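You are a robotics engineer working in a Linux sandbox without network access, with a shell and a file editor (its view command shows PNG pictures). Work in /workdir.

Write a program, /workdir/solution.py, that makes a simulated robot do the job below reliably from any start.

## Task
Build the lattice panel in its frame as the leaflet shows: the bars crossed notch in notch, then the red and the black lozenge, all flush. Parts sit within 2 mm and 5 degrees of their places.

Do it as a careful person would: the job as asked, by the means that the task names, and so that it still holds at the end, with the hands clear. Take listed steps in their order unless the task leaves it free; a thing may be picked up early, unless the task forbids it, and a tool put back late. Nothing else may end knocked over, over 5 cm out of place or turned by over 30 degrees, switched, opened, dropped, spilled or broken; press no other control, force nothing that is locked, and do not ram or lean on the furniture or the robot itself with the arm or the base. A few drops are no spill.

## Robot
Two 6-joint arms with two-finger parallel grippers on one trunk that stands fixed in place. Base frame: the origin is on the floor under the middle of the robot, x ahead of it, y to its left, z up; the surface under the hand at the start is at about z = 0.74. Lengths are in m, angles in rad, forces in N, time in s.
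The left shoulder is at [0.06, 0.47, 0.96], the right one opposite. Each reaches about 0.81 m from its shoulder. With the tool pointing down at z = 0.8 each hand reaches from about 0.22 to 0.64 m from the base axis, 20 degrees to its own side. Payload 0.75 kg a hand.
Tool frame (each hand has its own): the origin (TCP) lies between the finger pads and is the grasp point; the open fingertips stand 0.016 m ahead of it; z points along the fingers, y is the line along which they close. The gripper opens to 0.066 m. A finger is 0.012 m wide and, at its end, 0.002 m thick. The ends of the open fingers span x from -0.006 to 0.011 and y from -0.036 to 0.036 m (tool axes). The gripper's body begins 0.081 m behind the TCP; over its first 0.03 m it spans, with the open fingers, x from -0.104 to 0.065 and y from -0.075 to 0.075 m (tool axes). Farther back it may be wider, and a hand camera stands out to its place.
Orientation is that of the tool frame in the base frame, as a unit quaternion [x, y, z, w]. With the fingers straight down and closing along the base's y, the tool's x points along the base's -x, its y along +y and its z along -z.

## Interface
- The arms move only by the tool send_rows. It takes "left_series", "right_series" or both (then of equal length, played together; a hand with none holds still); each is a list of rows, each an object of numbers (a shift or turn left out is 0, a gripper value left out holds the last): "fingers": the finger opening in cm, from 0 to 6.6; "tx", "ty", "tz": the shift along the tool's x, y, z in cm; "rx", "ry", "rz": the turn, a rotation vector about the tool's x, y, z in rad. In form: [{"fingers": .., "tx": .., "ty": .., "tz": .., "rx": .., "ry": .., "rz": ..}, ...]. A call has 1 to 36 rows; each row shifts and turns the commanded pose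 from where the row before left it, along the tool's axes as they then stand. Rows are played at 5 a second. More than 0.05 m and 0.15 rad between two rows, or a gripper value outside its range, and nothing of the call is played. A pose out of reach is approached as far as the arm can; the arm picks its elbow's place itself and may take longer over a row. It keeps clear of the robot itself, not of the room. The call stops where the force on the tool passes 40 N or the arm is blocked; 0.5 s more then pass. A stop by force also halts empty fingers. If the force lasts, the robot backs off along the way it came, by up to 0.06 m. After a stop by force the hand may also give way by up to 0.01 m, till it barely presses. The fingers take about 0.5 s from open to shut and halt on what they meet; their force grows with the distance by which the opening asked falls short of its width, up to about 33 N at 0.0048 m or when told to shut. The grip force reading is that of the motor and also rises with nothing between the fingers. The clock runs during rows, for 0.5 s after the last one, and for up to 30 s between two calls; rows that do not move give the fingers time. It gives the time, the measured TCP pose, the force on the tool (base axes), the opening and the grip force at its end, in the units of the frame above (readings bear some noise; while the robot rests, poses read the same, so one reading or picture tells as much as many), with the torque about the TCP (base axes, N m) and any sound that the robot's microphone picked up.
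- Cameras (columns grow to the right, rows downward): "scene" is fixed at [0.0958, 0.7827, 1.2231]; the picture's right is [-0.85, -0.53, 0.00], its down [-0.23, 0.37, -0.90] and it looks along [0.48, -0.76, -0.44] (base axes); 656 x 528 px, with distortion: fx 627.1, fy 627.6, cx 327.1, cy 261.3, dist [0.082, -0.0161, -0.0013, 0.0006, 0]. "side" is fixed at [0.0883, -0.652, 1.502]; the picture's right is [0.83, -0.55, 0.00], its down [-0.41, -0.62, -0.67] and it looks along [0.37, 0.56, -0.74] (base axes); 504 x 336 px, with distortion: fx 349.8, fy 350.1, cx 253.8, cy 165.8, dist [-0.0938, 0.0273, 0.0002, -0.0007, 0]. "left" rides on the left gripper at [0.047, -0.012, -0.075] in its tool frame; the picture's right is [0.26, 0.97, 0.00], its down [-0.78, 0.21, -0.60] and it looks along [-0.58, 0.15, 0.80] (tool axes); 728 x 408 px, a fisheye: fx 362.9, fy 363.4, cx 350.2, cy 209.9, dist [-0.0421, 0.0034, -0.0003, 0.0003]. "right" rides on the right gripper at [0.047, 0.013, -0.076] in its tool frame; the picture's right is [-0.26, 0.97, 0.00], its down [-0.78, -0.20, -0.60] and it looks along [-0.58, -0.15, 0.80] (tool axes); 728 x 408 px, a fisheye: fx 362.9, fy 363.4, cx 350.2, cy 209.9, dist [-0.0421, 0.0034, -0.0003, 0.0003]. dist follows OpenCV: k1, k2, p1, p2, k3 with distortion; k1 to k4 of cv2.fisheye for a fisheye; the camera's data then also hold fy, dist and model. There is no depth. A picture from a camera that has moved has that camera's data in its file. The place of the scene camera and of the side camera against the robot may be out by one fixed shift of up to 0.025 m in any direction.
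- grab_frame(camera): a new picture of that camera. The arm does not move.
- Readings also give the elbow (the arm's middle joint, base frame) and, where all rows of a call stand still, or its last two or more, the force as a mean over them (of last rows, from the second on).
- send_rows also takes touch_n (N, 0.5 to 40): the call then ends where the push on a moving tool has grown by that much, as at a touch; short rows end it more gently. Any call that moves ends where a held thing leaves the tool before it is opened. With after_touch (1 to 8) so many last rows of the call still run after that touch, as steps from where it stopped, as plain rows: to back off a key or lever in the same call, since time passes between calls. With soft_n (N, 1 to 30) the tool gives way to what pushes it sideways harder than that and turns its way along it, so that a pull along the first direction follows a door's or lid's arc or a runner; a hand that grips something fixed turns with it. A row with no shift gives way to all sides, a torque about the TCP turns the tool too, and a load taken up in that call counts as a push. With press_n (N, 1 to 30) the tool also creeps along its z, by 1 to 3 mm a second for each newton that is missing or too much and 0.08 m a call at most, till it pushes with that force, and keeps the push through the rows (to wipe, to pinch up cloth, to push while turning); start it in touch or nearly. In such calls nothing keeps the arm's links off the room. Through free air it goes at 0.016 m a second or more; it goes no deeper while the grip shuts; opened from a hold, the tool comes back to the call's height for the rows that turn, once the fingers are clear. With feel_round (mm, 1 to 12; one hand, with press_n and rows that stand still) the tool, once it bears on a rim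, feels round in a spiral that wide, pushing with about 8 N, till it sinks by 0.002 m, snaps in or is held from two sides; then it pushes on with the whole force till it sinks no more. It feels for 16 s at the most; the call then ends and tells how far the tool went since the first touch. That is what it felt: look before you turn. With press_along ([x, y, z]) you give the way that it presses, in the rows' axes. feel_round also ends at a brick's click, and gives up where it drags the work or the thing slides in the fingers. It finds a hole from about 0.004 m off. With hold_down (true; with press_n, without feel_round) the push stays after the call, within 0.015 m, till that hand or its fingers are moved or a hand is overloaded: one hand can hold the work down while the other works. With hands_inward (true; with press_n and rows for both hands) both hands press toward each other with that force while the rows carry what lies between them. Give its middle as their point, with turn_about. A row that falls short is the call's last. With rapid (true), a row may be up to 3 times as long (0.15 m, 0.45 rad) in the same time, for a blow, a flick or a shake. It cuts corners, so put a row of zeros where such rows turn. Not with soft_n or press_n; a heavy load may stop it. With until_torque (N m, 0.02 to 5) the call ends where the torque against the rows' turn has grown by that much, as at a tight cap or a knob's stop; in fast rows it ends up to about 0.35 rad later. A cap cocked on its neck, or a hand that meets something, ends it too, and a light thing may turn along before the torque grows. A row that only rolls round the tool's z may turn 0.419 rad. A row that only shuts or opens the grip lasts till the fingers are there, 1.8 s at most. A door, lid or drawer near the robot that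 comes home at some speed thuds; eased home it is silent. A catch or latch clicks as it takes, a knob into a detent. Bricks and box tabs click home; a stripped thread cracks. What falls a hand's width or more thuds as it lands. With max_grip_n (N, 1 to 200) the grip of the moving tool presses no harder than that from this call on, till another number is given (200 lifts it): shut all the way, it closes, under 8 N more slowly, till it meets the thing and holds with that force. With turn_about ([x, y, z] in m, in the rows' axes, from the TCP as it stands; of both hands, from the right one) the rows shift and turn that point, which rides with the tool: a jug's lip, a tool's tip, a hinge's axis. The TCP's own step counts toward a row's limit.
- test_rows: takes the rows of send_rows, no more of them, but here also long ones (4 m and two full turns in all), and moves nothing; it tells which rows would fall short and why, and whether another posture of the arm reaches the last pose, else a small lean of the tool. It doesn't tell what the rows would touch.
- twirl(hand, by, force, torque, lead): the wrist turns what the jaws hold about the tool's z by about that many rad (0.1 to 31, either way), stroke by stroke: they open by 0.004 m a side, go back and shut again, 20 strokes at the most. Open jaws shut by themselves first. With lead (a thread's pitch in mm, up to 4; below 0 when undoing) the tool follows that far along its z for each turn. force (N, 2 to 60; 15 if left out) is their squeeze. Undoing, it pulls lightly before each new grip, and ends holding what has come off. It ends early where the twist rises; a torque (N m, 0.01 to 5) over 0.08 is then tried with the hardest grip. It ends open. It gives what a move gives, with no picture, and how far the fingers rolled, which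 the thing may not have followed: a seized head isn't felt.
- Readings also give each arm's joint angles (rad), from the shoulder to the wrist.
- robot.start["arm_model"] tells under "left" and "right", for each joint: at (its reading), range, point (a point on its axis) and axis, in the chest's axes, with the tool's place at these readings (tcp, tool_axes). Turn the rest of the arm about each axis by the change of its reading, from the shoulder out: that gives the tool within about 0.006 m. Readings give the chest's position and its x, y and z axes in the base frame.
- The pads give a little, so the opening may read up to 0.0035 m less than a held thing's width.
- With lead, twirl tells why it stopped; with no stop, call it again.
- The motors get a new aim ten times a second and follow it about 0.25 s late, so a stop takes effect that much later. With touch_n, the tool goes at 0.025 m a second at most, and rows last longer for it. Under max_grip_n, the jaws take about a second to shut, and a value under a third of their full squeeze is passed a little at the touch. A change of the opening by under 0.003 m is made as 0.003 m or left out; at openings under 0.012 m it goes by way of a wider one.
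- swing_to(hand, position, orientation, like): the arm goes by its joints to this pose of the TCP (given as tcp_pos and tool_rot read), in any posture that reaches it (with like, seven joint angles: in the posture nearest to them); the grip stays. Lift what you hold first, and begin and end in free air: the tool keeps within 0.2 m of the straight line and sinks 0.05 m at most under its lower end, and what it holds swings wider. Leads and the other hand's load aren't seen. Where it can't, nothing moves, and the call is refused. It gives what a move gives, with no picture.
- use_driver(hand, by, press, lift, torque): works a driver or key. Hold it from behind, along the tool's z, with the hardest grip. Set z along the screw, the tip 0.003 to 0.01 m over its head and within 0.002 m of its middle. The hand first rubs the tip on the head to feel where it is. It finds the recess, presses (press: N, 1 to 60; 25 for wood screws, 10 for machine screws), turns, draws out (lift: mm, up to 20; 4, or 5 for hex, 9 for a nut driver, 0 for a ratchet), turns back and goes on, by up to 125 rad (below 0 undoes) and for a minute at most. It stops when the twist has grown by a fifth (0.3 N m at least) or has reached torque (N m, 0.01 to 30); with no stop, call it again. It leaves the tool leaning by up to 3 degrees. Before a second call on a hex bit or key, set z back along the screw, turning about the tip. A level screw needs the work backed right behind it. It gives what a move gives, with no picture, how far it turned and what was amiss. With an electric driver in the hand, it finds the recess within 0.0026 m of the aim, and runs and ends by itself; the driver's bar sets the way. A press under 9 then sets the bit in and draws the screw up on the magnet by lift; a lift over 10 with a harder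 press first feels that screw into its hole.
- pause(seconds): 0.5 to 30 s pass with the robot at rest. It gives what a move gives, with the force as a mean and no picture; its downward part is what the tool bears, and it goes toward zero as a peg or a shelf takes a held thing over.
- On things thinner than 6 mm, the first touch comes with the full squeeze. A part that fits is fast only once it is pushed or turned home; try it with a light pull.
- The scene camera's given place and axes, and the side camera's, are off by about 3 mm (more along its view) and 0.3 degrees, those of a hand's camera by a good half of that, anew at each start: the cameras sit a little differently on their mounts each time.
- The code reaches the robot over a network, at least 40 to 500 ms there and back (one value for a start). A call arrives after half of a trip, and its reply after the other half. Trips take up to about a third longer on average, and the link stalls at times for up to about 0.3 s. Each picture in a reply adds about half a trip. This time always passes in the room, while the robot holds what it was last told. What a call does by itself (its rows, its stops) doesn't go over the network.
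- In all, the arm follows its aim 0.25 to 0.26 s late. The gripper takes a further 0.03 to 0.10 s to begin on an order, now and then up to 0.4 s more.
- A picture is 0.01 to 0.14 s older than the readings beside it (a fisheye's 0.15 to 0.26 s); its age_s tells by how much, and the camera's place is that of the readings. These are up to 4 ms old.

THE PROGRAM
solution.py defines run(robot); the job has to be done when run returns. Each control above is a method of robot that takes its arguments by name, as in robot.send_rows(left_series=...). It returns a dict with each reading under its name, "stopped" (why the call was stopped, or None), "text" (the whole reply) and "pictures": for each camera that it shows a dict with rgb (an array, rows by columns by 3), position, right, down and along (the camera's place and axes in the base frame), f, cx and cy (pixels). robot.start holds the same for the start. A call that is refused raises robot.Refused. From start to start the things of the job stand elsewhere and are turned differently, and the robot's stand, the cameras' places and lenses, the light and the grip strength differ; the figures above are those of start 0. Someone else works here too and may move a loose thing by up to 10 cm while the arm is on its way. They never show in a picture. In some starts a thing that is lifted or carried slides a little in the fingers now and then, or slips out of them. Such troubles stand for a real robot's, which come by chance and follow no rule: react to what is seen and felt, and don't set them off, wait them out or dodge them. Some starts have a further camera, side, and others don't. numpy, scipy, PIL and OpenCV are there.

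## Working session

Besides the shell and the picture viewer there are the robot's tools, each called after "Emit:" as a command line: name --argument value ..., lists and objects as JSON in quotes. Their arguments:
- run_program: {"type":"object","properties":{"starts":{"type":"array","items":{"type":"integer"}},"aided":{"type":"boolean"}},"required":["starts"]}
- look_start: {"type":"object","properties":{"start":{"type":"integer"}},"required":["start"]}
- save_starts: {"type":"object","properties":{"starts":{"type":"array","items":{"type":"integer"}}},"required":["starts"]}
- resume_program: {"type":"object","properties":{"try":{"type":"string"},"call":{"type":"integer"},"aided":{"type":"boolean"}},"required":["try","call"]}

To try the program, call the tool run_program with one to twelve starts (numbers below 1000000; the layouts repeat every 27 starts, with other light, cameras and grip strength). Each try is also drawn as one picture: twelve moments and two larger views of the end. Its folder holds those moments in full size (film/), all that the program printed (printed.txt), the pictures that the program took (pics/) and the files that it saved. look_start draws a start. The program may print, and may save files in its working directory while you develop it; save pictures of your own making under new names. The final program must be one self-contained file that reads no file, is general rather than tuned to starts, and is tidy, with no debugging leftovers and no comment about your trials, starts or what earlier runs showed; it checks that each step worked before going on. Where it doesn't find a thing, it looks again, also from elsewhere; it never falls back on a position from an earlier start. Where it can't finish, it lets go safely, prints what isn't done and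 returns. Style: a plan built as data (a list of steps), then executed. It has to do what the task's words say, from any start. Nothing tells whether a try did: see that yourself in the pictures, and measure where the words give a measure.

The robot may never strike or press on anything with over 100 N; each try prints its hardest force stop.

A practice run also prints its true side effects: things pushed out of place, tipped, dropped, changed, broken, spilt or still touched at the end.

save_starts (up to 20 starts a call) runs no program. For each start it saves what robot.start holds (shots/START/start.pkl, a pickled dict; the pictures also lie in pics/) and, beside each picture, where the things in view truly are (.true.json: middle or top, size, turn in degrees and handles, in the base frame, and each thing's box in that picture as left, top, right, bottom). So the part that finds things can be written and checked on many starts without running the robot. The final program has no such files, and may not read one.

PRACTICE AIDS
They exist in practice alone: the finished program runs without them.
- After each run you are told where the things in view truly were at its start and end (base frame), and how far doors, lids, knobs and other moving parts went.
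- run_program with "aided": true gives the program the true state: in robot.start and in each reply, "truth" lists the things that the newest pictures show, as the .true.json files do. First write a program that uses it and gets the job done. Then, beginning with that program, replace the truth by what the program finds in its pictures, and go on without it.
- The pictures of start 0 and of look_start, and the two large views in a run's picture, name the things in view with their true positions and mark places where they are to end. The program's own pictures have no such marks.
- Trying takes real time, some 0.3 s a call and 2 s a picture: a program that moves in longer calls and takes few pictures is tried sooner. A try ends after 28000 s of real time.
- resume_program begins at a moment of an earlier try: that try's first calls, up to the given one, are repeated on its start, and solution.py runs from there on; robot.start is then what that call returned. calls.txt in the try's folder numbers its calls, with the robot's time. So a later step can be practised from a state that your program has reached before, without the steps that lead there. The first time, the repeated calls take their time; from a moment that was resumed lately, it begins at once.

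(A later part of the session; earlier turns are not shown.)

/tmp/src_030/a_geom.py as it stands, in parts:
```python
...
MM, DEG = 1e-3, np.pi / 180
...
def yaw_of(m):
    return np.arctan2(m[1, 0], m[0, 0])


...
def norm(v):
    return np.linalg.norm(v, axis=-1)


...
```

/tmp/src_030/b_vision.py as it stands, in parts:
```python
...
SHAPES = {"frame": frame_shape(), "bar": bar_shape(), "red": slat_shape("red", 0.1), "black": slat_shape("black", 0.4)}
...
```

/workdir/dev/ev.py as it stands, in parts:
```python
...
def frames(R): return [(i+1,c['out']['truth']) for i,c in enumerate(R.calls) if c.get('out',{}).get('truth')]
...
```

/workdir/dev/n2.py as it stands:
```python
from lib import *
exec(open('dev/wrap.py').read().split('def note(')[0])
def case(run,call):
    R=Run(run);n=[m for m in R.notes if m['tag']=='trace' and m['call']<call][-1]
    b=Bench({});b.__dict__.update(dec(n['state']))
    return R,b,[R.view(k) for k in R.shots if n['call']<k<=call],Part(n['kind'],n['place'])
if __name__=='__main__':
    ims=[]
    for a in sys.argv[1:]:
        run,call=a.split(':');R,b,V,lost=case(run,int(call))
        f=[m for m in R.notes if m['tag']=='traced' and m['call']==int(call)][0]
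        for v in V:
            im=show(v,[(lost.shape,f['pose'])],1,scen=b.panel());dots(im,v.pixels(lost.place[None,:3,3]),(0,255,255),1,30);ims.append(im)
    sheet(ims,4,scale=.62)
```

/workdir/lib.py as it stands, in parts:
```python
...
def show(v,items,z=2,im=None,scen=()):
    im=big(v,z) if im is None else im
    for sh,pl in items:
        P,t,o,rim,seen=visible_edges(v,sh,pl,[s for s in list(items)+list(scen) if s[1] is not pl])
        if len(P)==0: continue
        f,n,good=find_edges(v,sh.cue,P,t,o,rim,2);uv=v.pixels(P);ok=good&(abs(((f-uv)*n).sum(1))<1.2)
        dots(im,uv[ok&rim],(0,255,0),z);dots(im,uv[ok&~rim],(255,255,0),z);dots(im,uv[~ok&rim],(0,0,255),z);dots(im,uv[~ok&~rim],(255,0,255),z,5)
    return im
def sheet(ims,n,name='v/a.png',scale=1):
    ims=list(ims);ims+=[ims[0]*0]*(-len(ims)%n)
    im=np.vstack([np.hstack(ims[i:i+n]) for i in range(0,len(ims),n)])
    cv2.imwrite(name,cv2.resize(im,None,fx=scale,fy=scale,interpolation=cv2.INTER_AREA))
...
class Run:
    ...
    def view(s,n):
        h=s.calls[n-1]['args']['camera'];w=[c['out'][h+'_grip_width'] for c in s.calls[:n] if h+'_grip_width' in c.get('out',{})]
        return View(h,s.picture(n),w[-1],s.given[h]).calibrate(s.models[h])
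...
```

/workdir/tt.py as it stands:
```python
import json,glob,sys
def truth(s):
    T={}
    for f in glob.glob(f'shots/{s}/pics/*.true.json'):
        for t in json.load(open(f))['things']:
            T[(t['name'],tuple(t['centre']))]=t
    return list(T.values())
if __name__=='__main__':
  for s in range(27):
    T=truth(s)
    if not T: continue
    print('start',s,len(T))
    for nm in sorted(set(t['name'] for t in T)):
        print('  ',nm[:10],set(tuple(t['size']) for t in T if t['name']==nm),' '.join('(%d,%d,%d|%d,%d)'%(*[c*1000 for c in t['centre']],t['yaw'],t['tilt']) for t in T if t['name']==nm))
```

View /workdir/v/a.png

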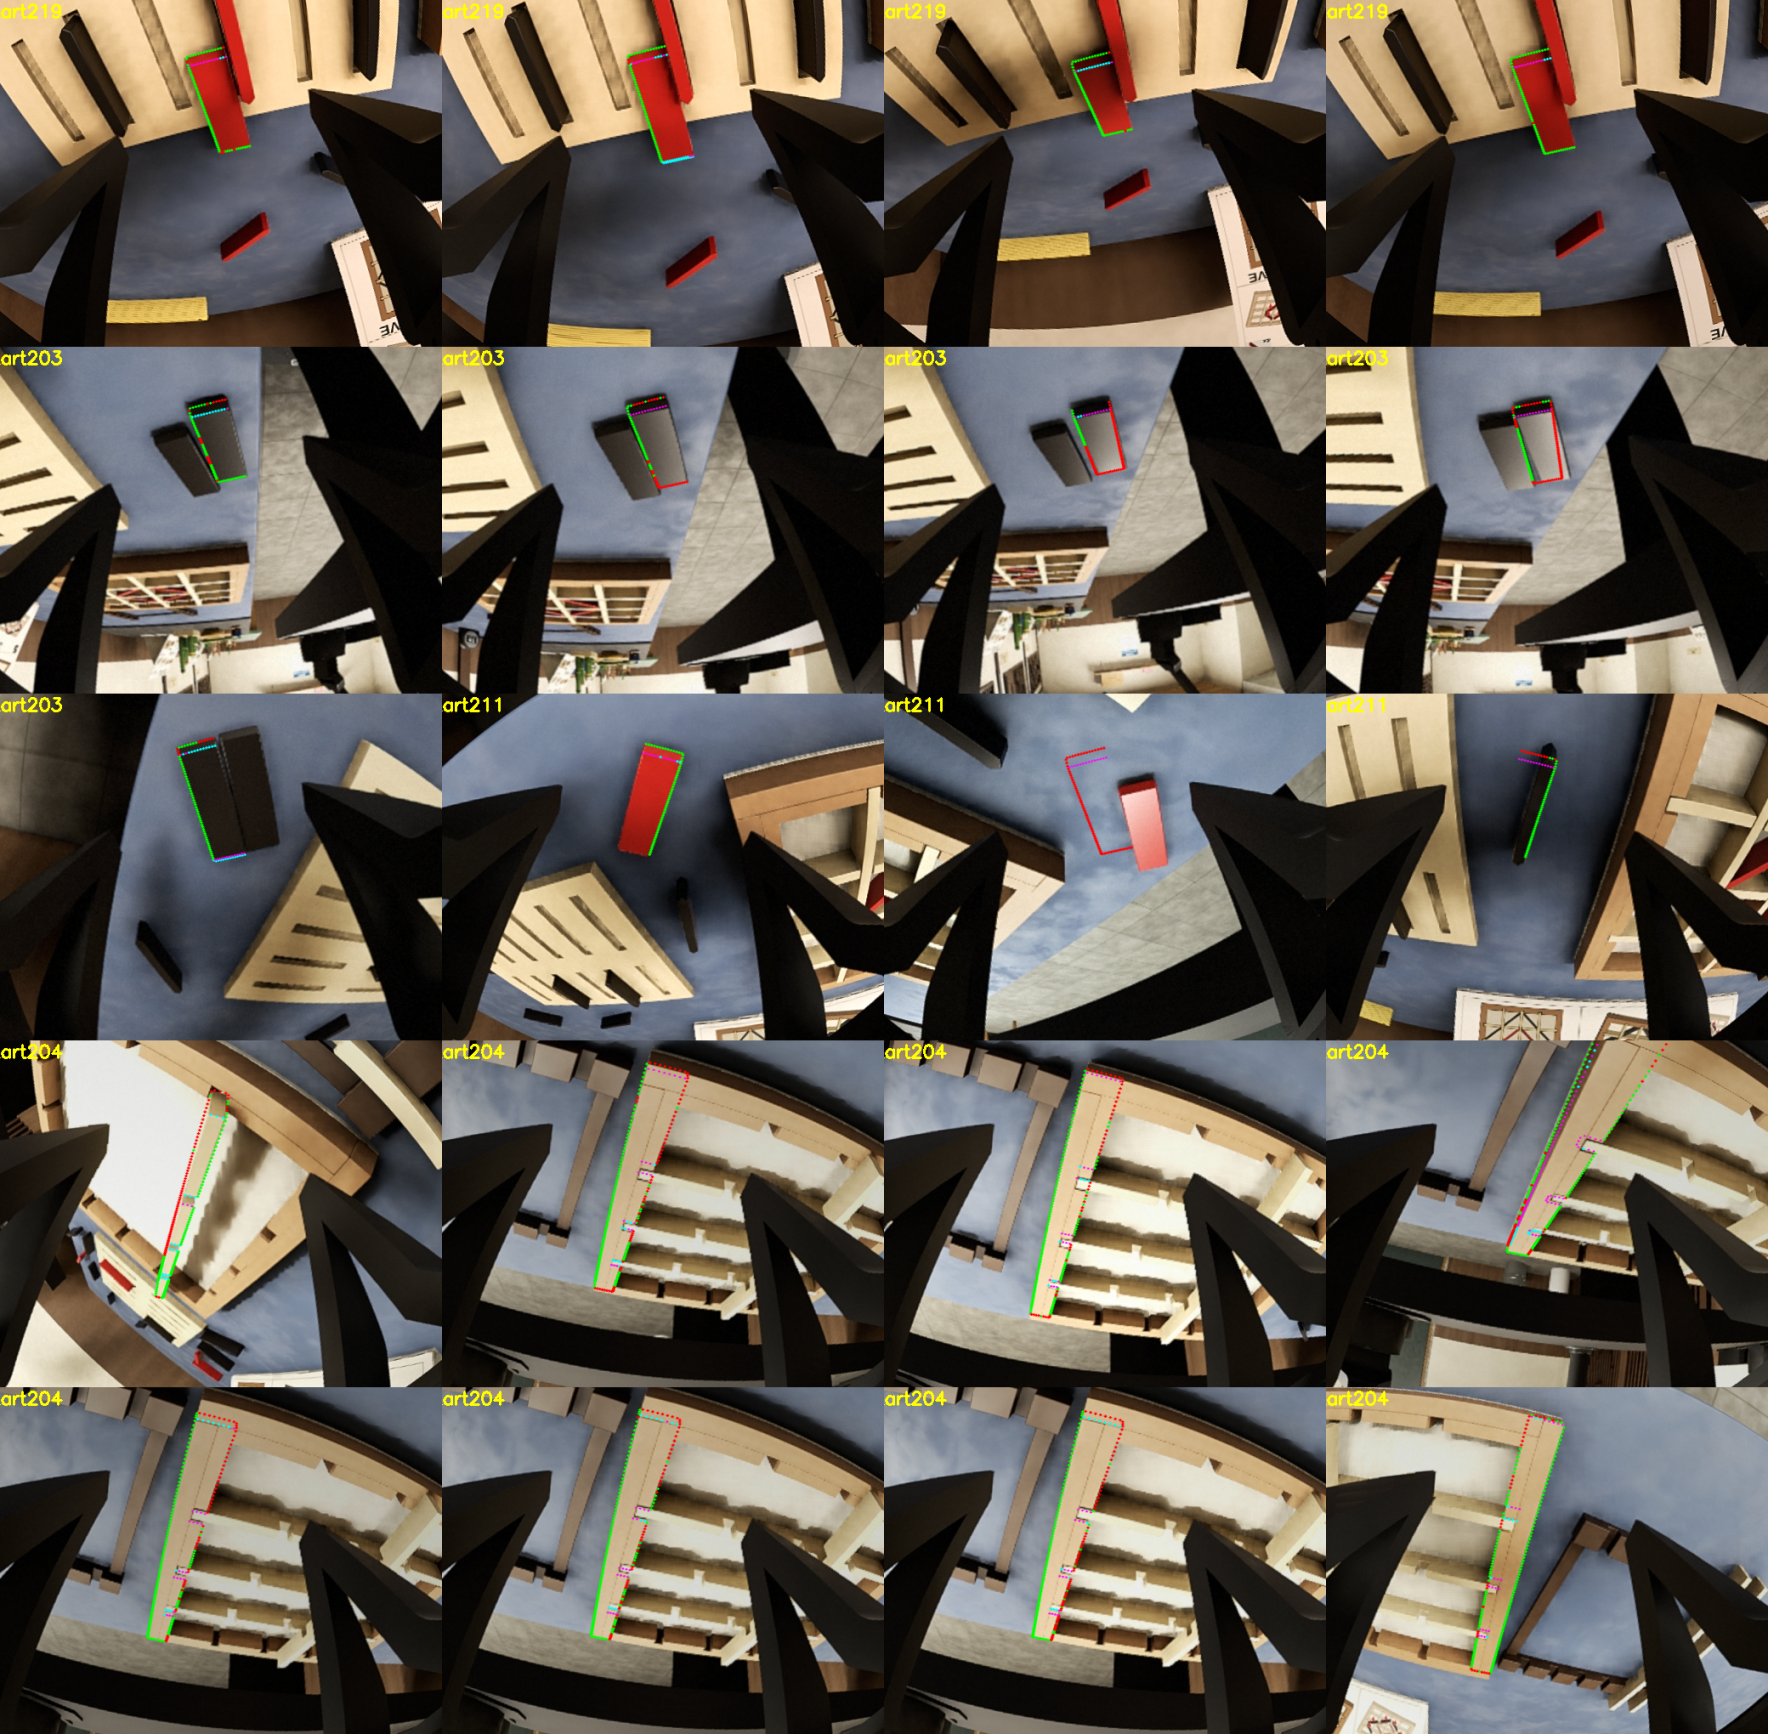

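```bash
cd /workdir && sed -n 1,200p lib.py | grep -n "def \|class " ; sed -n 86,330p src/b_vision.py
```

```text
5:def oldviews(path): return [View(l['h'],l['pic'],l['r']) for l in pickle.load(open(path,'rb')) if 'pic' in l]
6:def big(v,z=2): return cv2.resize(v.rgb[...,::-1],None,fx=z,fy=z,interpolation=cv2.INTER_CUBIC)
7:def dots(im,uv,col,z=2,r=8):
11:def show(v,items,z=2,im=None,scen=()):
19:def sheet(ims,n,name='v/a.png',scale=1):
23:def note(*a,**k): pass
24:class Run:
25:    def __init__(s,pat,base=None):
34:    def picture(s,n):
36:    def view(s,n):
39:    def drawn(s,n,z=1):
42:def surveyed(s):
# ---------------------------------------------------------------- pictures

def ramp(value, zero, one):
    return np.clip((value - zero) / (one - zero), 0, 1)


def lookup(image, pixels):
    flat = pixels.reshape(len(pixels), -1, 2).astype(np.float32)
    values = cv2.remap(image, flat[..., 0], flat[..., 1], cv2.INTER_LINEAR, borderMode=cv2.BORDER_CONSTANT)
    return values.reshape(pixels.shape[:-1] + image.shape[2:]).astype(np.float32)


def camera_pose(picture):
    u, _, vt = np.linalg.svd(np.array([picture["right"], picture["down"], picture["along"]]).T)
    return pose(picture["position"], u @ vt)


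class View:
    """A hand camera's picture, with the joint angles and the finger opening that go with it."""

    def __init__(self, hand, picture, opening, given_mount):
        self.hand, self.rgb, self.opening = hand, picture["rgb"], opening
        self.focal = np.array([picture["f"], picture["fy"]])
        self.centre = np.array([picture["cx"], picture["cy"]])
        self.distortion = np.r_[picture["dist"][::-1], 1]
        self.camera = camera_pose(picture)
        self.q = joints(hand, self.camera @ inverse(given_mount))
        self.tool = self.clear = self.cast = self.maps = None

    def calibrate(self, model):
        self.tool = model.tool(self.q)
        self.camera = self.tool @ model.mount
        self.cast, self.maps = model.cast, {}
        self.clear = np.zeros(self.rgb.shape[:2], np.uint8)
        cv2.circle(self.clear, tuple(self.centre.astype(int).tolist()), 372, 1, -1)
        for hull, side in itertools.product(FINGER_HULLS, (1, -1)):
            points = (hull + Y * self.opening / 2) * (1, side, 1)
            points = np.concatenate([(points[:, None] * t + points * (1 - t)).reshape(-1, 3) for t in (0.25, 0.5)])
            cv2.fillConvexPoly(self.clear, cv2.convexHull(self.pixels(carry(self.tool, points)).astype(np.int32)), 0)
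        self.clear = cv2.erode(self.clear, np.ones((7, 7), np.uint8), borderValue=0)
        return self

    @property
    def eye(self):
        return self.camera[:3, 3]

    def pixels(self, points):
        local = (points - self.eye) @ self.camera[:3, :3]
        radius = np.hypot(local[..., 0], local[..., 1]) + 1e-12
        angle = np.minimum(np.arctan2(radius, local[..., 2]), 1.6)
        scale = angle * np.polyval(self.distortion, angle ** 2) / radius
        return local[..., :2] * scale[..., None] * self.focal + self.centre

    def colours(self):
        """Log brightness and the red-green and green-blue log ratios, without the camera's cast."""
        logs = np.log(cv2.GaussianBlur(self.rgb.astype(np.float32), (0, 0), 0.9) + 8) - self.cast.astype(np.float32)
        return logs.max(2), logs[..., 0] - logs[..., 1], logs[..., 1] - logs[..., 2]

    def cue(self, name):
        """How much each pixel looks like the named material, from 0 to 255."""
        if not self.maps:
            light, rg, gb = self.colours()
            lit = ramp(light, np.log(32), np.log(52))
            likeness = {
                "frame": ramp(rg + gb, 0.1, 0.25) * ramp(rg, 0.9, 0.7),
                "wood": ramp(rg + gb, -0.05, 0.03),
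                "table": ramp(rg + gb, 0, -0.3) * lit,
                "red": ramp(rg, 0.45, 0.8),
                "bar": ramp(rg + gb, -0.15, -0.03) * ramp(rg, 0.25, 0.12) * ramp(light, np.log(70), np.log(150)),
                "black": ramp(light, np.log(115), np.log(70)) * ramp(rg + gb, -0.32, -0.17) * ramp(rg, 0.45, 0.25),
                "finger": ramp(light, np.log(150), np.log(40))}
            self.maps = {material: (255 * layer).astype(np.uint8) for material, layer in likeness.items()}
        return self.maps[name]

    def likeness(self, name, pixels):
        return lookup(self.cue(name), pixels) / 255

    def smoothed(self, name, width):
        """The picture with its shadows lifted and a fourth layer for the named material, blurred for edges this wide."""
        material = self.clear * (76 + 0.7 * self.cue("wood" if name in ("bar", "frame") else name).astype(np.float32))
        layers = np.dstack([15.9 * np.sqrt(self.rgb, dtype=np.float32), material])
        return cv2.GaussianBlur(layers, (0, 0), 0.5 * width).round().astype(np.uint8)


def hidden(eye, points, scenery):
    """Which points lie behind the blocks of the (shape, pose) pairs."""
    out = np.zeros(len(points), bool)
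    for shape, place in scenery:
        back = inverse(place)
        start, end = carry(back, points), carry(back, eye)
        normals, offsets = shape.blocks[..., :3], shape.blocks[..., 3:] - 0.05 * MM
        room, rate = offsets - normals @ start.T, normals @ (end - start).T + 1e-12
        reach = room / rate
        out |= (np.where(rate < 0, reach, 0).max(1).clip(0) < np.where(rate > 0, reach, 1).min(1)).any(0)
    return out


# ---------------------------------------------------------------- fitting models to pictures

@dataclass
class Fit:
    pose: np.ndarray
    information: np.ndarray = field(default_factory=lambda: np.zeros((6, 6)))
    seen: float = 0.0       # the share of the outline that is in view
    support: float = 0.0    # the share of that which lies on an edge of the right colour; less for a scrap of outline


def visible_edges(view, shape, place, scenery):
    """The edge points that the view can show, their tangents, outward directions, and which are outline."""
    points = carry(place, shape.edges[:, 0])
    tangent, face, other_face = (shape.edges[:, k] @ place[:3, :3].T for k in (1, 2, 3))
    sight = unit(view.eye - points)
    facing = np.array([(sight * face).sum(1), (sight * other_face).sum(1)])
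    outward = unit(np.cross(tangent, sight))
    outward *= np.sign((outward * (face + other_face)).sum(1))[:, None]
    keep = (facing.max(0) > 0) & (np.abs((tangent * sight).sum(1)) < 0.97)
    keep[keep] = ~hidden(view.eye, points[keep], [(shape, place)])
    rim = keep & (facing.min(0) <= 0)
    rim[rim] = ~hidden(view.eye, (points + 0.4 * MM * outward - 0.04 * sight)[rim], [(shape, place)])
    if shape.cue in ("red", "black"):   # lacquer mirrors the room where it is seen at a slant
        rim &= ~((facing > 0) & (facing < 0.25)).any(0)
    whole = max(rim.sum(), 1)
    keep &= rim | (np.abs(facing).min(0) > 0.07)
    keep &= lookup(view.clear, view.pixels(points)) > 0.5
    keep[keep] = ~hidden(view.eye, points[keep], scenery)
    return points[keep], tangent[keep], outward[keep], rim[keep], (rim & keep).sum() / whole


def edge_normals(view, points, tangent, outward):
    """Where edge points lie in the picture, and the directions there that lead outward across their edges."""
    at = view.pixels(points)
    normal = unit(view.pixels(points + 1e-4 * tangent) - at)[:, ::-1] * (-1, 1)
    return at, normal * np.sign(((view.pixels(points + 1e-4 * outward) - at) * normal).sum(1))[:, None]


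def find_edges(view, cue, points, tangent, outward, rim, radius):
    """Searches across each edge point; gives the pixels found, the normals there and which are good."""
    at, normal = edge_normals(view, points, tangent, outward)
    along = normal[:, ::-1] * (-1, 1)
    offsets = np.arange(-radius - 3, radius + 3.1, 0.5)
    line = at[:, None] + normal[:, None] * offsets[:, None]
    material = view.likeness("wood" if cue in ("bar", "frame") and radius <= 3 else cue, line)
    rows = np.arange(len(at))
    if radius > 3:
        drop = cv2.filter2D(material, -1, np.r_[np.ones(6), 0, -np.ones(6)][None] / 6)[:, 6:-6]
        best = (drop - 0.25 * np.abs(offsets[6:-6]) / radius).argmax(1)
        return line[rows, best + 6], normal, rim & (drop[rows, best] > 0.3)
    colour = np.mean([lookup(view.rgb, line + k * along[:, None]) for k in (-1, 0, 1)], 0)
    contrast = norm(np.roll(colour, -2, 1) - np.roll(colour, 2, 1))
    best = contrast[:, 6:-6].argmax(1) + 6
    before, peak, after = (contrast[rows, best + k] for k in (-1, 0, 1))
    shift = offsets[best] + 0.25 * np.clip((before - after) / (before - 2 * peak + after - 1e-6), -2, 2)
    least = np.minimum(14, 5 + 0.06 * norm(colour[rows, best]))
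    good = (peak > least) & (peak >= before) & (peak >= after) & (material[rows, best - 5] > 0.3)
    return at + normal * shift[:, None], normal, good


def refine(view, place, guess, covariance, points, found, normal, scale):
    """Robust Gauss-Newton steps that bring the points onto the edges found for them."""
    local, prior = carry(inverse(place), points), np.linalg.inv(covariance)
    for k in range(5):
        points = carry(place, local)
        at = view.pixels(points)
        miss = ((at - found) * normal).sum(1)
        slope = np.stack([((view.pixels(points + 1e-5 * axis) - at) * normal).sum(1) for axis in (X, Y, Z)], 1) / 1e-5
        jacobian = np.c_[slope, np.cross(points - place[:3, 3], slope)]
        sigma = max(0.6, scale / (1.5 + k))
        weight = 0.25 / (sigma * (1 + (miss / sigma) ** 2)) ** 2
        information = jacobian.T * weight @ jacobian
        place = nudged(place, -np.linalg.solve(information + prior, jacobian.T @ (weight * miss) + prior @ gap(place, guess)))
    return place, information, miss


def fit(view, shape, guess, covariance, scenery=(), radii=(12, 6, 3, 2), start=None):
    """Moves a shape from the guess onto its edges in the picture."""
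    place = guess if start is None else start
    for radius in radii:
        points, tangent, outward, rim, seen = visible_edges(view, shape, place, scenery)
        if rim.sum() < 12:
            return Fit(guess)
        found, normal, good = find_edges(view, shape.cue, points, tangent, outward, rim, radius)
        place, information, miss = refine(view, place, guess, covariance, points[good], found[good], normal[good], radius)
    near = np.abs(miss) < np.maximum(1.2, 0.55 * MM * view.focal[0] / norm(points[good] - view.eye))
    return Fit(place, information, seen, (rim[good] & near).sum() / max(rim.sum(), 28))


def edge_evidence(view, cue, width, inside, outside, rim):
    """How well the pixels just inside and outside each edge point bear out an edge of that material, from 0 to 1."""
    inside, outside = (lookup(view.smoothed(cue, width), pixels) for pixels in (inside, outside))
    contrast = np.square(inside - outside) @ np.float32((1, 1, 1, 0))
    return contrast / (contrast + 500) * np.maximum(inside[..., 3], outside[..., 3] * ~rim) / 255


def edge_scores(views, shape, place, steps, scenery, width):
    """How well the views show the shape's edges, from 0 to 1, after each of these small steps from the place."""
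    total, count = np.zeros(len(steps)), 8
    for view in views:
        points, tangent, outward, rim, _ = visible_edges(view, shape, place, scenery)
        if len(points):
            at, normal = edge_normals(view, points, tangent, outward)
            slope = np.stack([view.pixels(points + 1e-4 * axis) - at for axis in (X, Y, Z)], 2) / 1e-4
            jacobian = np.dstack([slope, np.cross((points - place[:3, 3])[:, None], slope)]).astype(np.float32)
            at = at.astype(np.float32) + np.tensordot(steps.astype(np.float32), jacobian, (1, 2))
            across = (width * normal).astype(np.float32)
            weight = np.where(np.abs(tangent @ place[:3, 0]) < 0.5, shape.cross_weight, 1.0)
            total += edge_evidence(view, shape.cue, width, at - across, at + across, rim) @ weight
            count += weight.sum()
    return total / count


def overlook(view, scenery):
    """Makes the view blind to the edges of the known things."""
    for shape, place in scenery:
        points, tangent = visible_edges(view, shape, place, scenery)[:2]
        ends = view.pixels(points[:, None] + tangent[:, None] * [[-2 * MM], [2 * MM]])
        cv2.polylines(view.clear, list(ends.round().astype(np.int32)), False, 0, 3)


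def rough_scores(view, shape, places):
    """How well the view shows the shape's edges at each of many places that are turned much alike."""
    typical = pose(places[:, :3, 3].mean(0), places[places[:, 2, :].dot(places[:, 2, :].mean(0)).argmax(), :3, :3])
    points, _, outward, rim, _ = visible_edges(view, shape, typical, ())
    if not len(points):
        return 0
    some = slice(None, None, 1 + len(points) // 60)
    inside, outside = (view.pixels(carry(places, carry(inverse(typical), (points + side * MM * outward)[some]))) for side in (-1.8, 1.8))
    weight = lookup(view.clear, (inside + outside) / 2) * (0.4 + 0.6 * view.likeness(shape.cue, inside))
    return (weight * edge_evidence(view, shape.cue, 3, inside, outside, rim[some])).mean(1)


DRAWS = np.r_[np.zeros((1, 6)), np.random.default_rng(0).normal(size=(900, 6))]


def search(views, shape, guess, covariance, scenery=(), widths=(4, 2.5, 2.5, 1.5, 1.5)):
    """The pose near the guess that the views bear out best, and its score."""
    place, doubt, prior = guess, covariance, np.linalg.inv(covariance)
    for width in widths:
        steps = DRAWS @ np.linalg.cholesky(doubt).T
        away = steps + gap(place, guess)
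        scores = edge_scores(views, shape, place, steps, scenery, width) - 0.004 * (away @ prior * away).sum(1)
        best = steps[np.argsort(-scores)[:25]]
        place, doubt = nudged(place, best[0]), 1.5 * (best - best[0]).T @ (best - best[0]) / 25 + 0.03 * doubt
    return place, edge_scores(views, shape, place, DRAWS[:1], scenery, 1.5)[0]
```

```bash
cd /workdir && cat lib.py; grep -l "find_stray" dev/*.py
```

```text
import glob,pickle,time,json,sys,os
for _f in sorted(glob.glob('/workdir/src/[a-y]_*.py')): exec(compile(open(_f).read(),_f,'exec'))
from tt import truth
np.set_printoptions(precision=2,suppress=True,linewidth=170)
def oldviews(path): return [View(l['h'],l['pic'],l['r']) for l in pickle.load(open(path,'rb')) if 'pic' in l]
def big(v,z=2): return cv2.resize(v.rgb[...,::-1],None,fx=z,fy=z,interpolation=cv2.INTER_CUBIC)
def dots(im,uv,col,z=2,r=8):
    for u in uv:
        if abs(u).max()<2000: cv2.circle(im,(int((u[0]+.5)*z*8-4),int((u[1]+.5)*z*8-4)),r,col,-1,cv2.LINE_AA,3)
    return im
def show(v,items,z=2,im=None,scen=()):
    im=big(v,z) if im is None else im
    for sh,pl in items:
        P,t,o,rim,seen=visible_edges(v,sh,pl,[s for s in list(items)+list(scen) if s[1] is not pl])
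        if len(P)==0: continue
        f,n,good=find_edges(v,sh.cue,P,t,o,rim,2);uv=v.pixels(P);ok=good&(abs(((f-uv)*n).sum(1))<1.2)
        dots(im,uv[ok&rim],(0,255,0),z);dots(im,uv[ok&~rim],(255,255,0),z);dots(im,uv[~ok&rim],(0,0,255),z);dots(im,uv[~ok&~rim],(255,0,255),z,5)
    return im
def sheet(ims,n,name='v/a.png',scale=1):
    ims=list(ims);ims+=[ims[0]*0]*(-len(ims)%n)
    im=np.vstack([np.hstack(ims[i:i+n]) for i in range(0,len(ims),n)])
    cv2.imwrite(name,cv2.resize(im,None,fx=scale,fy=scale,interpolation=cv2.INTER_AREA))
def note(*a,**k): pass
class Run:
    def __init__(s,pat,base=None):
        s.dir=sorted(glob.glob(f'/workdir/runs/{pat}'))[-1];d=pickle.load(open(s.dir+'/log.pkl','rb'));s.__dict__.update(d)
        if base: b=Run(base);s.given,s.models=b.given,b.models
        else:
            s.given={h:inverse(read_pose(s.start,h))@camera_pose(s.pics[h]) for h in HANDS}
            c=[n for n in s.notes if n['tag']=='cal'];s.models={h:ArmModel(**c[-1]['models'][h]) if c else ArmModel(h,s.given[h]) for h in HANDS}
        s.shots=[i+1 for i,c in enumerate(s.calls) if c['name']=='grab_frame']
        s.files=sorted([f for f in glob.glob(s.dir+'/pics/*.png') if '/000_' not in f],key=lambda f:int(os.path.basename(f).split('_')[0]))
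        if base: s.files=s.files[-len(s.shots):]
    def picture(s,n):
        c=s.calls[n-1];h=c['args']['camera'];return dict(c['pics'][h],rgb=cv2.imread(s.files[s.shots.index(n)])[...,::-1].copy())
    def view(s,n):
        h=s.calls[n-1]['args']['camera'];w=[c['out'][h+'_grip_width'] for c in s.calls[:n] if h+'_grip_width' in c.get('out',{})]
        return View(h,s.picture(n),w[-1],s.given[h]).calibrate(s.models[h])
    def drawn(s,n,z=1):
        im=show(s.view(n),[(SHAPES[k['shape']],k['pose']) for k in s.notes if k['call']==n and 'shape' in k],z)
        cv2.putText(im,str(n),(5,20),0,.7,(0,255,255),2);return im
def surveyed(s):
    "views, models, frame of a recorded survey"
    if os.path.exists(f'/workdir/runs/007_start{s}') and not glob.glob(f'/workdir/runs/0[1-9][2-9]_start{s}'):
        L=[l for l in pickle.load(open(f'/workdir/runs/007_start{s}/log.pkl','rb')) if 'pic' in l]
        M,F=pickle.load(open(f'/workdir/v/cal{s}.pkl','rb'))
        V=[View(l['h'],l['pic'],.066,inverse(read_pose(l['r'],l['h']))@camera_pose(l['pic'])) for l in L]
        return [v.calibrate(M[v.hand]) for v in V],M,F
    for d in sorted(glob.glob(f'/workdir/runs/*_start{s}'))[::-1]:
        if os.path.exists(d+'/log.pkl') and any(n['tag']=='cal' for n in pickle.load(open(d+'/log.pkl','rb'))['notes']): break
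    R=Run(os.path.basename(d));c=[n for n in R.notes if n['tag']=='cal'][0]
    return [R.view(n) for n in R.shots if n<=c['call']],R.models,c['frame']
dev/n3.py
```

```bash
cd /workdir && cat dev/n3.py; cat > dev/tmp.py <<'EOF'
from ev import *
R=Run('031_start204');ims=[]
for n in [n for n in R.notes if n['tag']=='traced'][1:4]:
    S=[k for k in R.notes if k['tag']=='strays' and k['call']==n['call']][0]
    t=[k for k in R.notes if k['tag']=='trace' and k['call']<n['call']][-1]
    print(n['call'],'lost',t['place'][:3,3]*1000,'found',n['pose'][:3,3]*1000,yaw_of(n['pose'])/DEG,n['roll'],n['support'])
    for s,p,r in sorted(S['options'],key=lambda o:-o[0])[:4]: print('    ',round(s,2),p[:3,3]*1000,round(yaw_of(p)/DEG),r)
    print('   truth',[(x['centre'],x['yaw'],x['tilt']) for x in R.calls[n['call']-1]['out'].get('truth',[]) if 'bar' in x['name'] and x['centre'][2]>.758])
    if len(ims)<8:
      for c in [c for c in R.shots if t['call']<c<=n['call']]: ims.append(show(R.view(c),[(SHAPES['bar'],n['pose'])],1))
sheet(ims,2,scale=1)
EOF
./r dev/tmp.py
```

```text
from lib import *
sys.path.insert(0,'dev')
from n2 import case
from n1 import truth_near
import lib
from multiprocessing import Pool
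# offline re-run of all traces
def one(a):
    run,call=a;R,b,V,lost=case(run,call);L=[]
    lib.note=lambda tag,**k:L.append((tag,k))
    old=[m for m in R.notes if m['tag']=='traced' and m['call']==call][0]
    t0=time.time();s,p=find_stray(b,V,lost);t0=time.time()-t0
    t=truth_near(R,call,lost.kind,old['pose'][:3,3])
    ref=np.array(t['centre']) if t and (norm(t['centre']-old['pose'][:3,3])<.025 or lost.kind=='bar') else old['pose'][:3,3]
    if (run,call) in NONE: ref=np.zeros(3)
    O=[k for tag,k in L if tag=='strays'][0]['options']
    good=[o[0] for o in O if norm(o[1][:3,3]-ref)<.007];bad=[o[0] for o in O if norm(o[1][:3,3]-ref)>=.012]
    return '%s %d %s%d sc%.2f err%.0f | good %.2f bad %.2f %.0fs'%(run[4:],call,p.kind,p.roll,s,min(99,norm(p.place[:3,3]-ref)/MM),max(good,default=0),max(bad,default=0),t0)+(' <<<' if (norm(p.place[:3,3]-ref)>.007)!=((run,call) in NONE) else '')
NONE={('023_start27',c) for c in (469,563,693,751)}
if __name__=='__main__':
    J=[]
    for a in sys.argv[1:]:
        if ':' in a: J.append((a.split(':')[0],int(a.split(':')[1])))
        else: J+=[(os.path.basename(d),m['call']) for d in sorted(glob.glob('runs/'+a)) for m in Run(os.path.basename(d)).notes if m['tag']=='traced']
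    with Pool(2) as P: print('\n'.join(P.map(one,J,1)))
204 lost [487.39 126.83 771.24] found [462.89 125.73 767.78] 90.75582538525639 1 0.6572585749591364
     0.66 [463.04 125.87 767.83] 91 1
     0.66 [462.89 125.75 767.84] 91 1
     0.64 [462.86 125.6  767.53] 91 1
     0.45 [463.09 124.41 764.59] 91 1
   truth [([0.469, 0.125, 0.768], -89.0, 90)]
349 lost [419.91  76.38 827.41] found [427.95 111.85 774.16] 178.18337444504388 2 0.40312636571657073
     0.4 [428.46 111.89 773.9 ] 178 0
     0.35 [419.89 112.05 774.46] 178 0
     0.35 [412.68 112.35 774.48] 178 0
     0.29 [445.33 111.47 774.75] 178 0
   truth [([0.435, 0.11, 0.774], -2.0, 180)]
412 lost [437.24 251.82 769.03] found [372.51 243.14 766.75] 88.0879163311582 3 0.3535775035513946
     0.35 [372.43 243.52 767.07] 88 1
     0.33 [374.8  276.43 767.14] 90 1
     0.31 [374.27 258.26 768.66] 89 1
     0.31 [381.51 242.13 775.52] 87 0
   truth [([0.435, 0.11, 0.774], -2.0, 180)]
```

View /workdir/v/a.png

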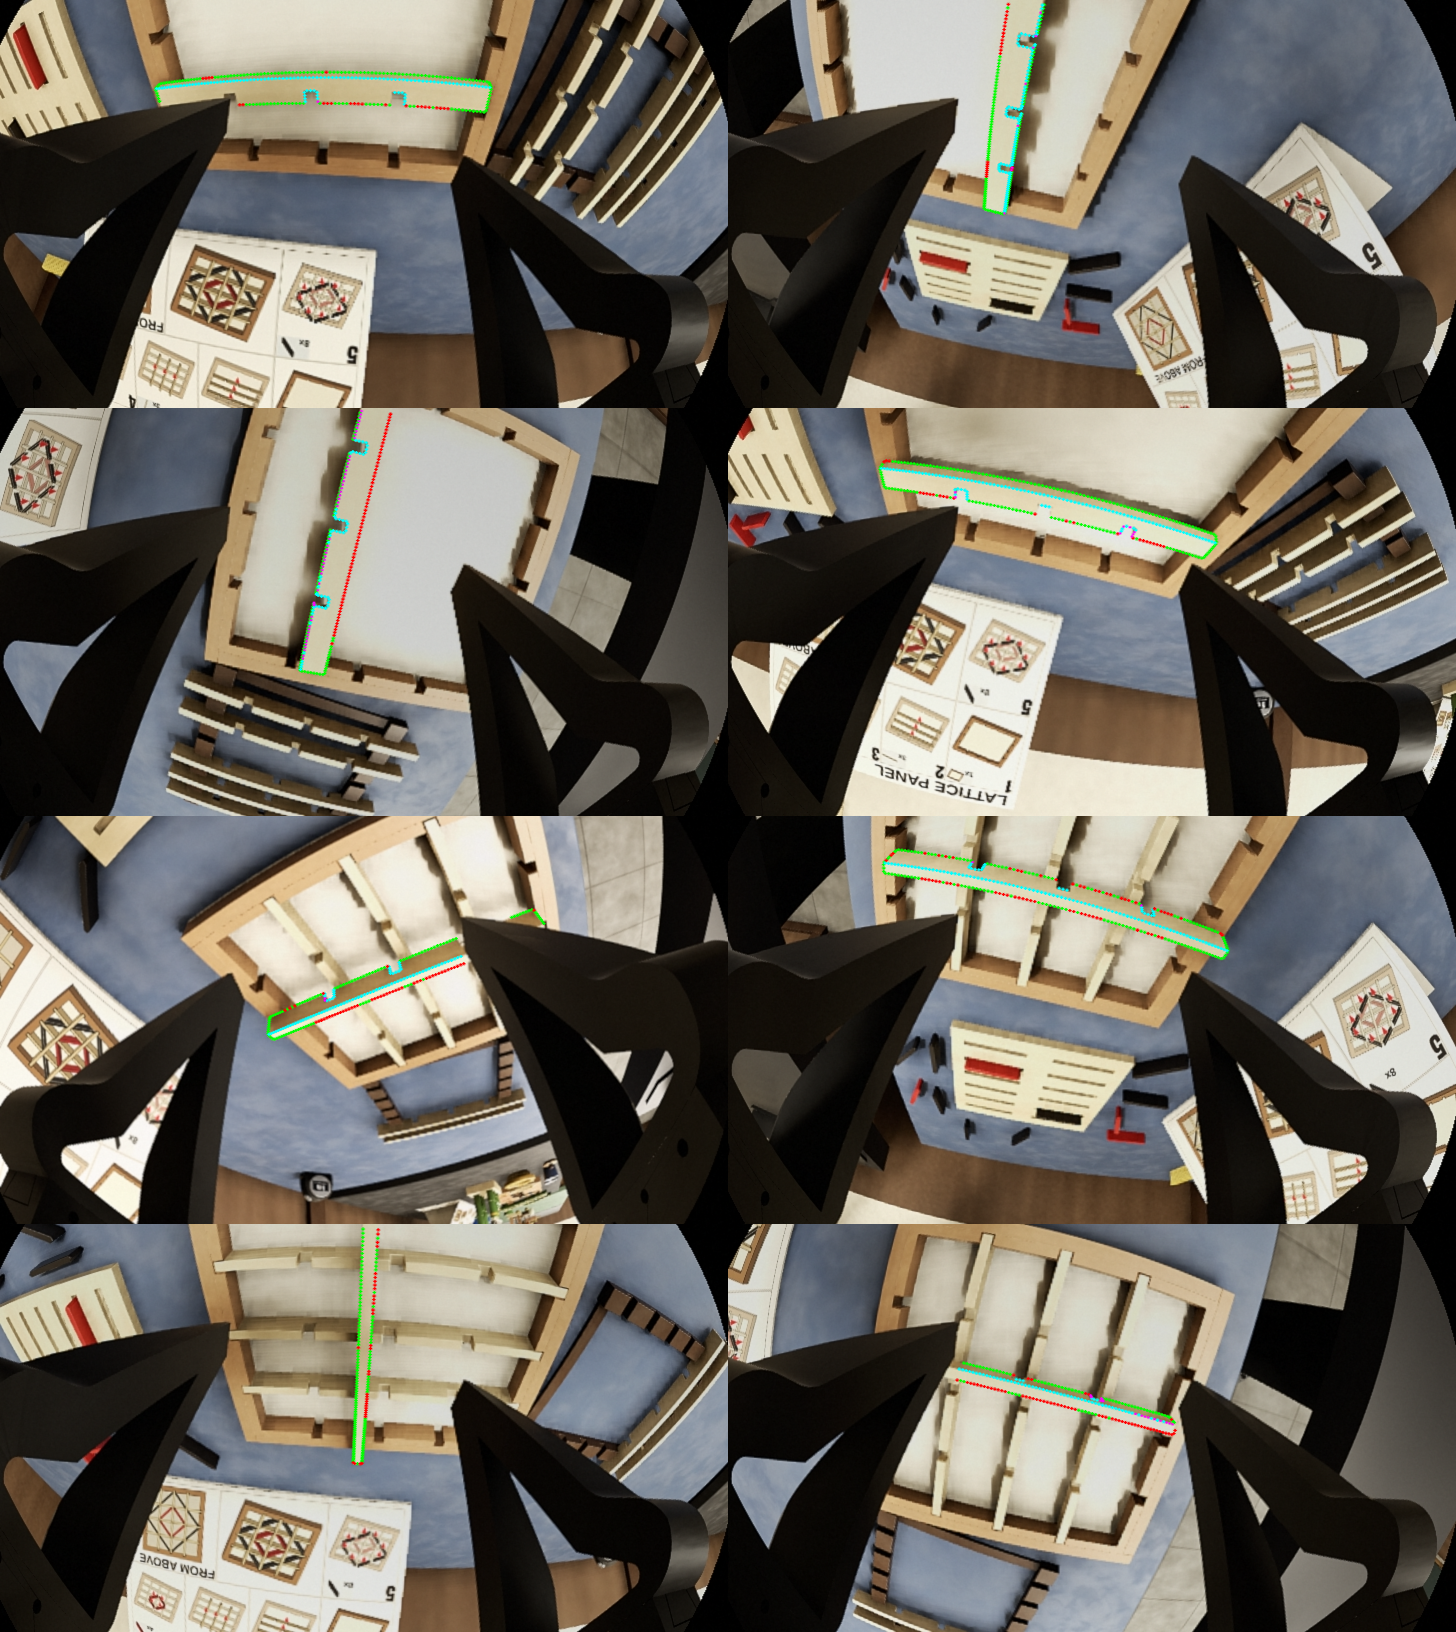

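```bash
cd /workdir && ./r dev/l1.py 031_start204 40 52 2>&1 | cut -c1-260; ./r dev/q8.py 031_start215 031_start226
```

```text
43 0s cal 16 (503 92 764|-1)
43 0s stock bar0(452 308 756|170) bar2(470 408 755|170) bar2(476 442 755|169) bar0(458 342 755|170) bar0(464 374 755|170) bar2(482 476 755|170) red0(596 -249 749|107) red0(635 -309 749|2) red0(283 -285 749|71) red0(400 -147 755|0) bla0(463 -386 749|72) bla0(36
43 0s step == bring the frame within reach
43 0s shift [-110.  -30.    0.] 26.9 51.1
43 0s drag left [-110.  -30.    0.] [-122.  -29.  -10.]
46 0s frame sup 0.81 seen 0.00 [-29.5  13.4   0.4   0.    0.1  -0.3]
49 93s trouble == the hand missed the frame's rail
031_start215 991 a black slat is not where it was | pick 989 right [ 634. -521.  750.] 46 tip [-1.  0. -5.] lean 5 twist 0 cost 0.0 open 30
   loose [ 650.3 -525.8  743.6] 42 (0, 1) 0.67 truth [([0.646, -0.528, 0.743], 42.0, 90)]
    [] []
031_start226 470 a red slat is not where it was | pick 467 left [ 298. -140.  743.] 90 tip [18.   0.  -1.8] lean -20 twist 0 cost 8.6 open 42
   loose [ 288.6 -161.5  749.6] 91 (1, 0) 0.32 truth []
    [] []
```

View /workdir/v/a.png

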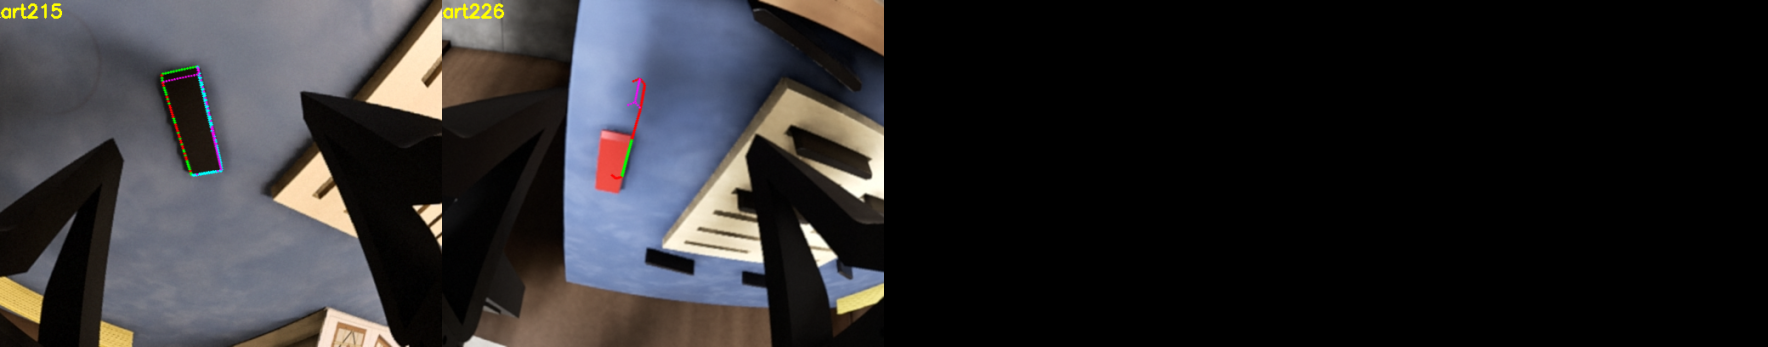

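```bash
cd /workdir && cat > dev/tmp.py <<'EOF'
from ev import *
for run,name,at,rad in (('031_start215','black',(.64,-.524),.06),('031_start226','red',(.295,-.16),.08),('031_start204','frame',(.47,.1),.2)):
    R=Run(run);last=None;print(run)
    for i,T in frames(R):
        t=[(x['centre'],x['yaw'],x['tilt']) for x in T if name in x['name'] and norm(np.array(x['centre'][:2])-at)<rad]
        if t and t!=last: print('  ',i,t);last=t
        if name=='frame' and i>90: break
    for n in R.notes:
        p=n.get('place',n.get('spot',n.get('pose')))
        if n['tag'] in('pick','set_down','dropped','traced','slide') and name!='frame' and norm(p[:2,3]-at)<rad: print('   note',n['call'],n['tag'],(p[:3,3]*1000).round(),n.get('hand'),n.get('roll'))
        if n['tag']=='stock' and name!='frame': print('   stock',n['call'],[((l['place'][:3,3]*1000).round().tolist(),l['roll']) for l in n['loose'] if norm(l['place'][:2,3]-at)<rad])
EOF
./r dev/tmp.py
```

```text
031_start215
   982 [([0.637, -0.52, 0.82], 45.0, 15)]
   983 [([0.637, -0.519, 0.82], 45.0, 15)]
   984 [([0.636, -0.516, 0.762], 45.0, 11)]
   985 [([0.637, -0.517, 0.756], 45.0, 11)]
   986 [([0.637, -0.517, 0.755], 46.0, 10)]
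   987 [([0.636, -0.517, 0.755], 46.0, 10)]
   988 [([0.64, -0.521, 0.75], 42.0, 23)]
   989 [([0.646, -0.528, 0.743], 42.0, 90)]
   1048 [([0.651, -0.53, 0.744], 43.0, 90)]
   1049 [([0.65, -0.53, 0.805], 43.0, 90)]
   1050 [([0.65, -0.53, 0.806], 43.0, 90)]
   stock 43 []
   stock 207 []
   stock 300 []
   stock 468 []
   note 511 set_down [ 650. -540.  750.] right None
   note 520 pick [ 650. -540.  750.] right None
   stock 727 []
   stock 822 []
   stock 955 []
   note 981 set_down [ 634. -520.  750.] right None
   note 989 pick [ 634. -521.  750.] right None
   note 1040 traced [ 652. -524.  740.] None 1
   stock 1040 [([652.0, -524.0, 740.0], 1)]
   note 1040 pick [ 652. -524.  740.] right None
031_start226
   1 [([0.306, -0.199, 0.749], 55.0, 0)]
   249 [([0.307, -0.199, 0.75], 55.0, 0)]
   250 [([0.308, -0.198, 0.81], 55.0, 0)]
   252 [([0.297, -0.116, 0.808], 106.0, 1)]
   254 [([0.296, -0.115, 0.755], 106.0, 1)]
   255 [([0.298, -0.114, 0.75], 106.0, 1)]
   258 [([0.298, -0.114, 0.749], 106.0, 0)]
   265 [([0.297, -0.115, 0.75], 106.0, 0)]
   266 [([0.297, -0.116, 0.812], 106.0, 0)]
   331 [([0.296, -0.135, 0.808], -89.0, 90)]
   333 [([0.296, -0.135, 0.749], -89.0, 90)]
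   334 [([0.297, -0.134, 0.744], -89.0, 90)]
   337 [([0.297, -0.134, 0.743], -89.0, 90)]
   469 [([0.283, -0.205, 0.743], -87.0, 90)]
   470 [([0.282, -0.212, 0.743], -87.0, 90)]
   471 [([0.281, -0.217, 0.743], -87.0, 90)]
   527 [([0.282, -0.217, 0.744], -87.0, 90)]
   528 [([0.283, -0.215, 0.806], -87.0, 90)]
   596 [([0.297, -0.116, 0.808], -75.0, 1)]
   598 [([0.298, -0.115, 0.754], -74.0, 1)]
   599 [([0.298, -0.115, 0.749], -74.0, 1)]
   602 [([0.298, -0.115, 0.749], -74.0, 0)]
   610 [([0.299, -0.115, 0.75], -74.0, 0)]
   611 [([0.298, -0.114, 0.806], -75.0, 0)]
   769 [([0.314, -0.112, 0.809], -74.0, 0)]
   771 [([0.313, -0.113, 0.754], -73.0, 0)]
   772 [([0.313, -0.113, 0.749], -74.0, 0)]
   773 [([0.314, -0.113, 0.749], -73.0, 0)]
   782 [([0.314, -0.113, 0.75], -73.0, 0)]
   783 [([0.314, -0.112, 0.807], -73.0, 0)]
   stock 43 [([306.0, -205.0, 749.0], 0)]
   stock 168 [([306.0, -206.0, 749.0], 0)]
   note 243 pick [ 306. -206.  749.] right None
   note 251 set_down [ 298. -120.  750.] right None
   note 259 pick [ 299. -118.  750.] left None
   stock 317 []
   note 330 set_down [ 298. -140.  743.] right None
   stock 449 [([298.0, -140.0, 743.0], 1)]
   note 467 pick [ 298. -140.  743.] left None
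   note 518 traced [ 281. -223.  743.] None 1
   stock 518 [([281.0, -223.0, 743.0], 1)]
   note 518 pick [ 281. -223.  743.] right None
   note 559 set_down [ 298. -120.  750.] right None
   note 567 pick [ 297. -118.  750.] left None
   note 595 set_down [ 298. -120.  750.] right None
   note 603 pick [ 299. -119.  750.] left None
   stock 758 []
   note 768 set_down [ 314. -120.  750.] right None
   note 776 pick [ 315. -120.  750.] left None
031_start204
   95 [([0.425, 0.129, 0.752], 179.0, 0)]
```

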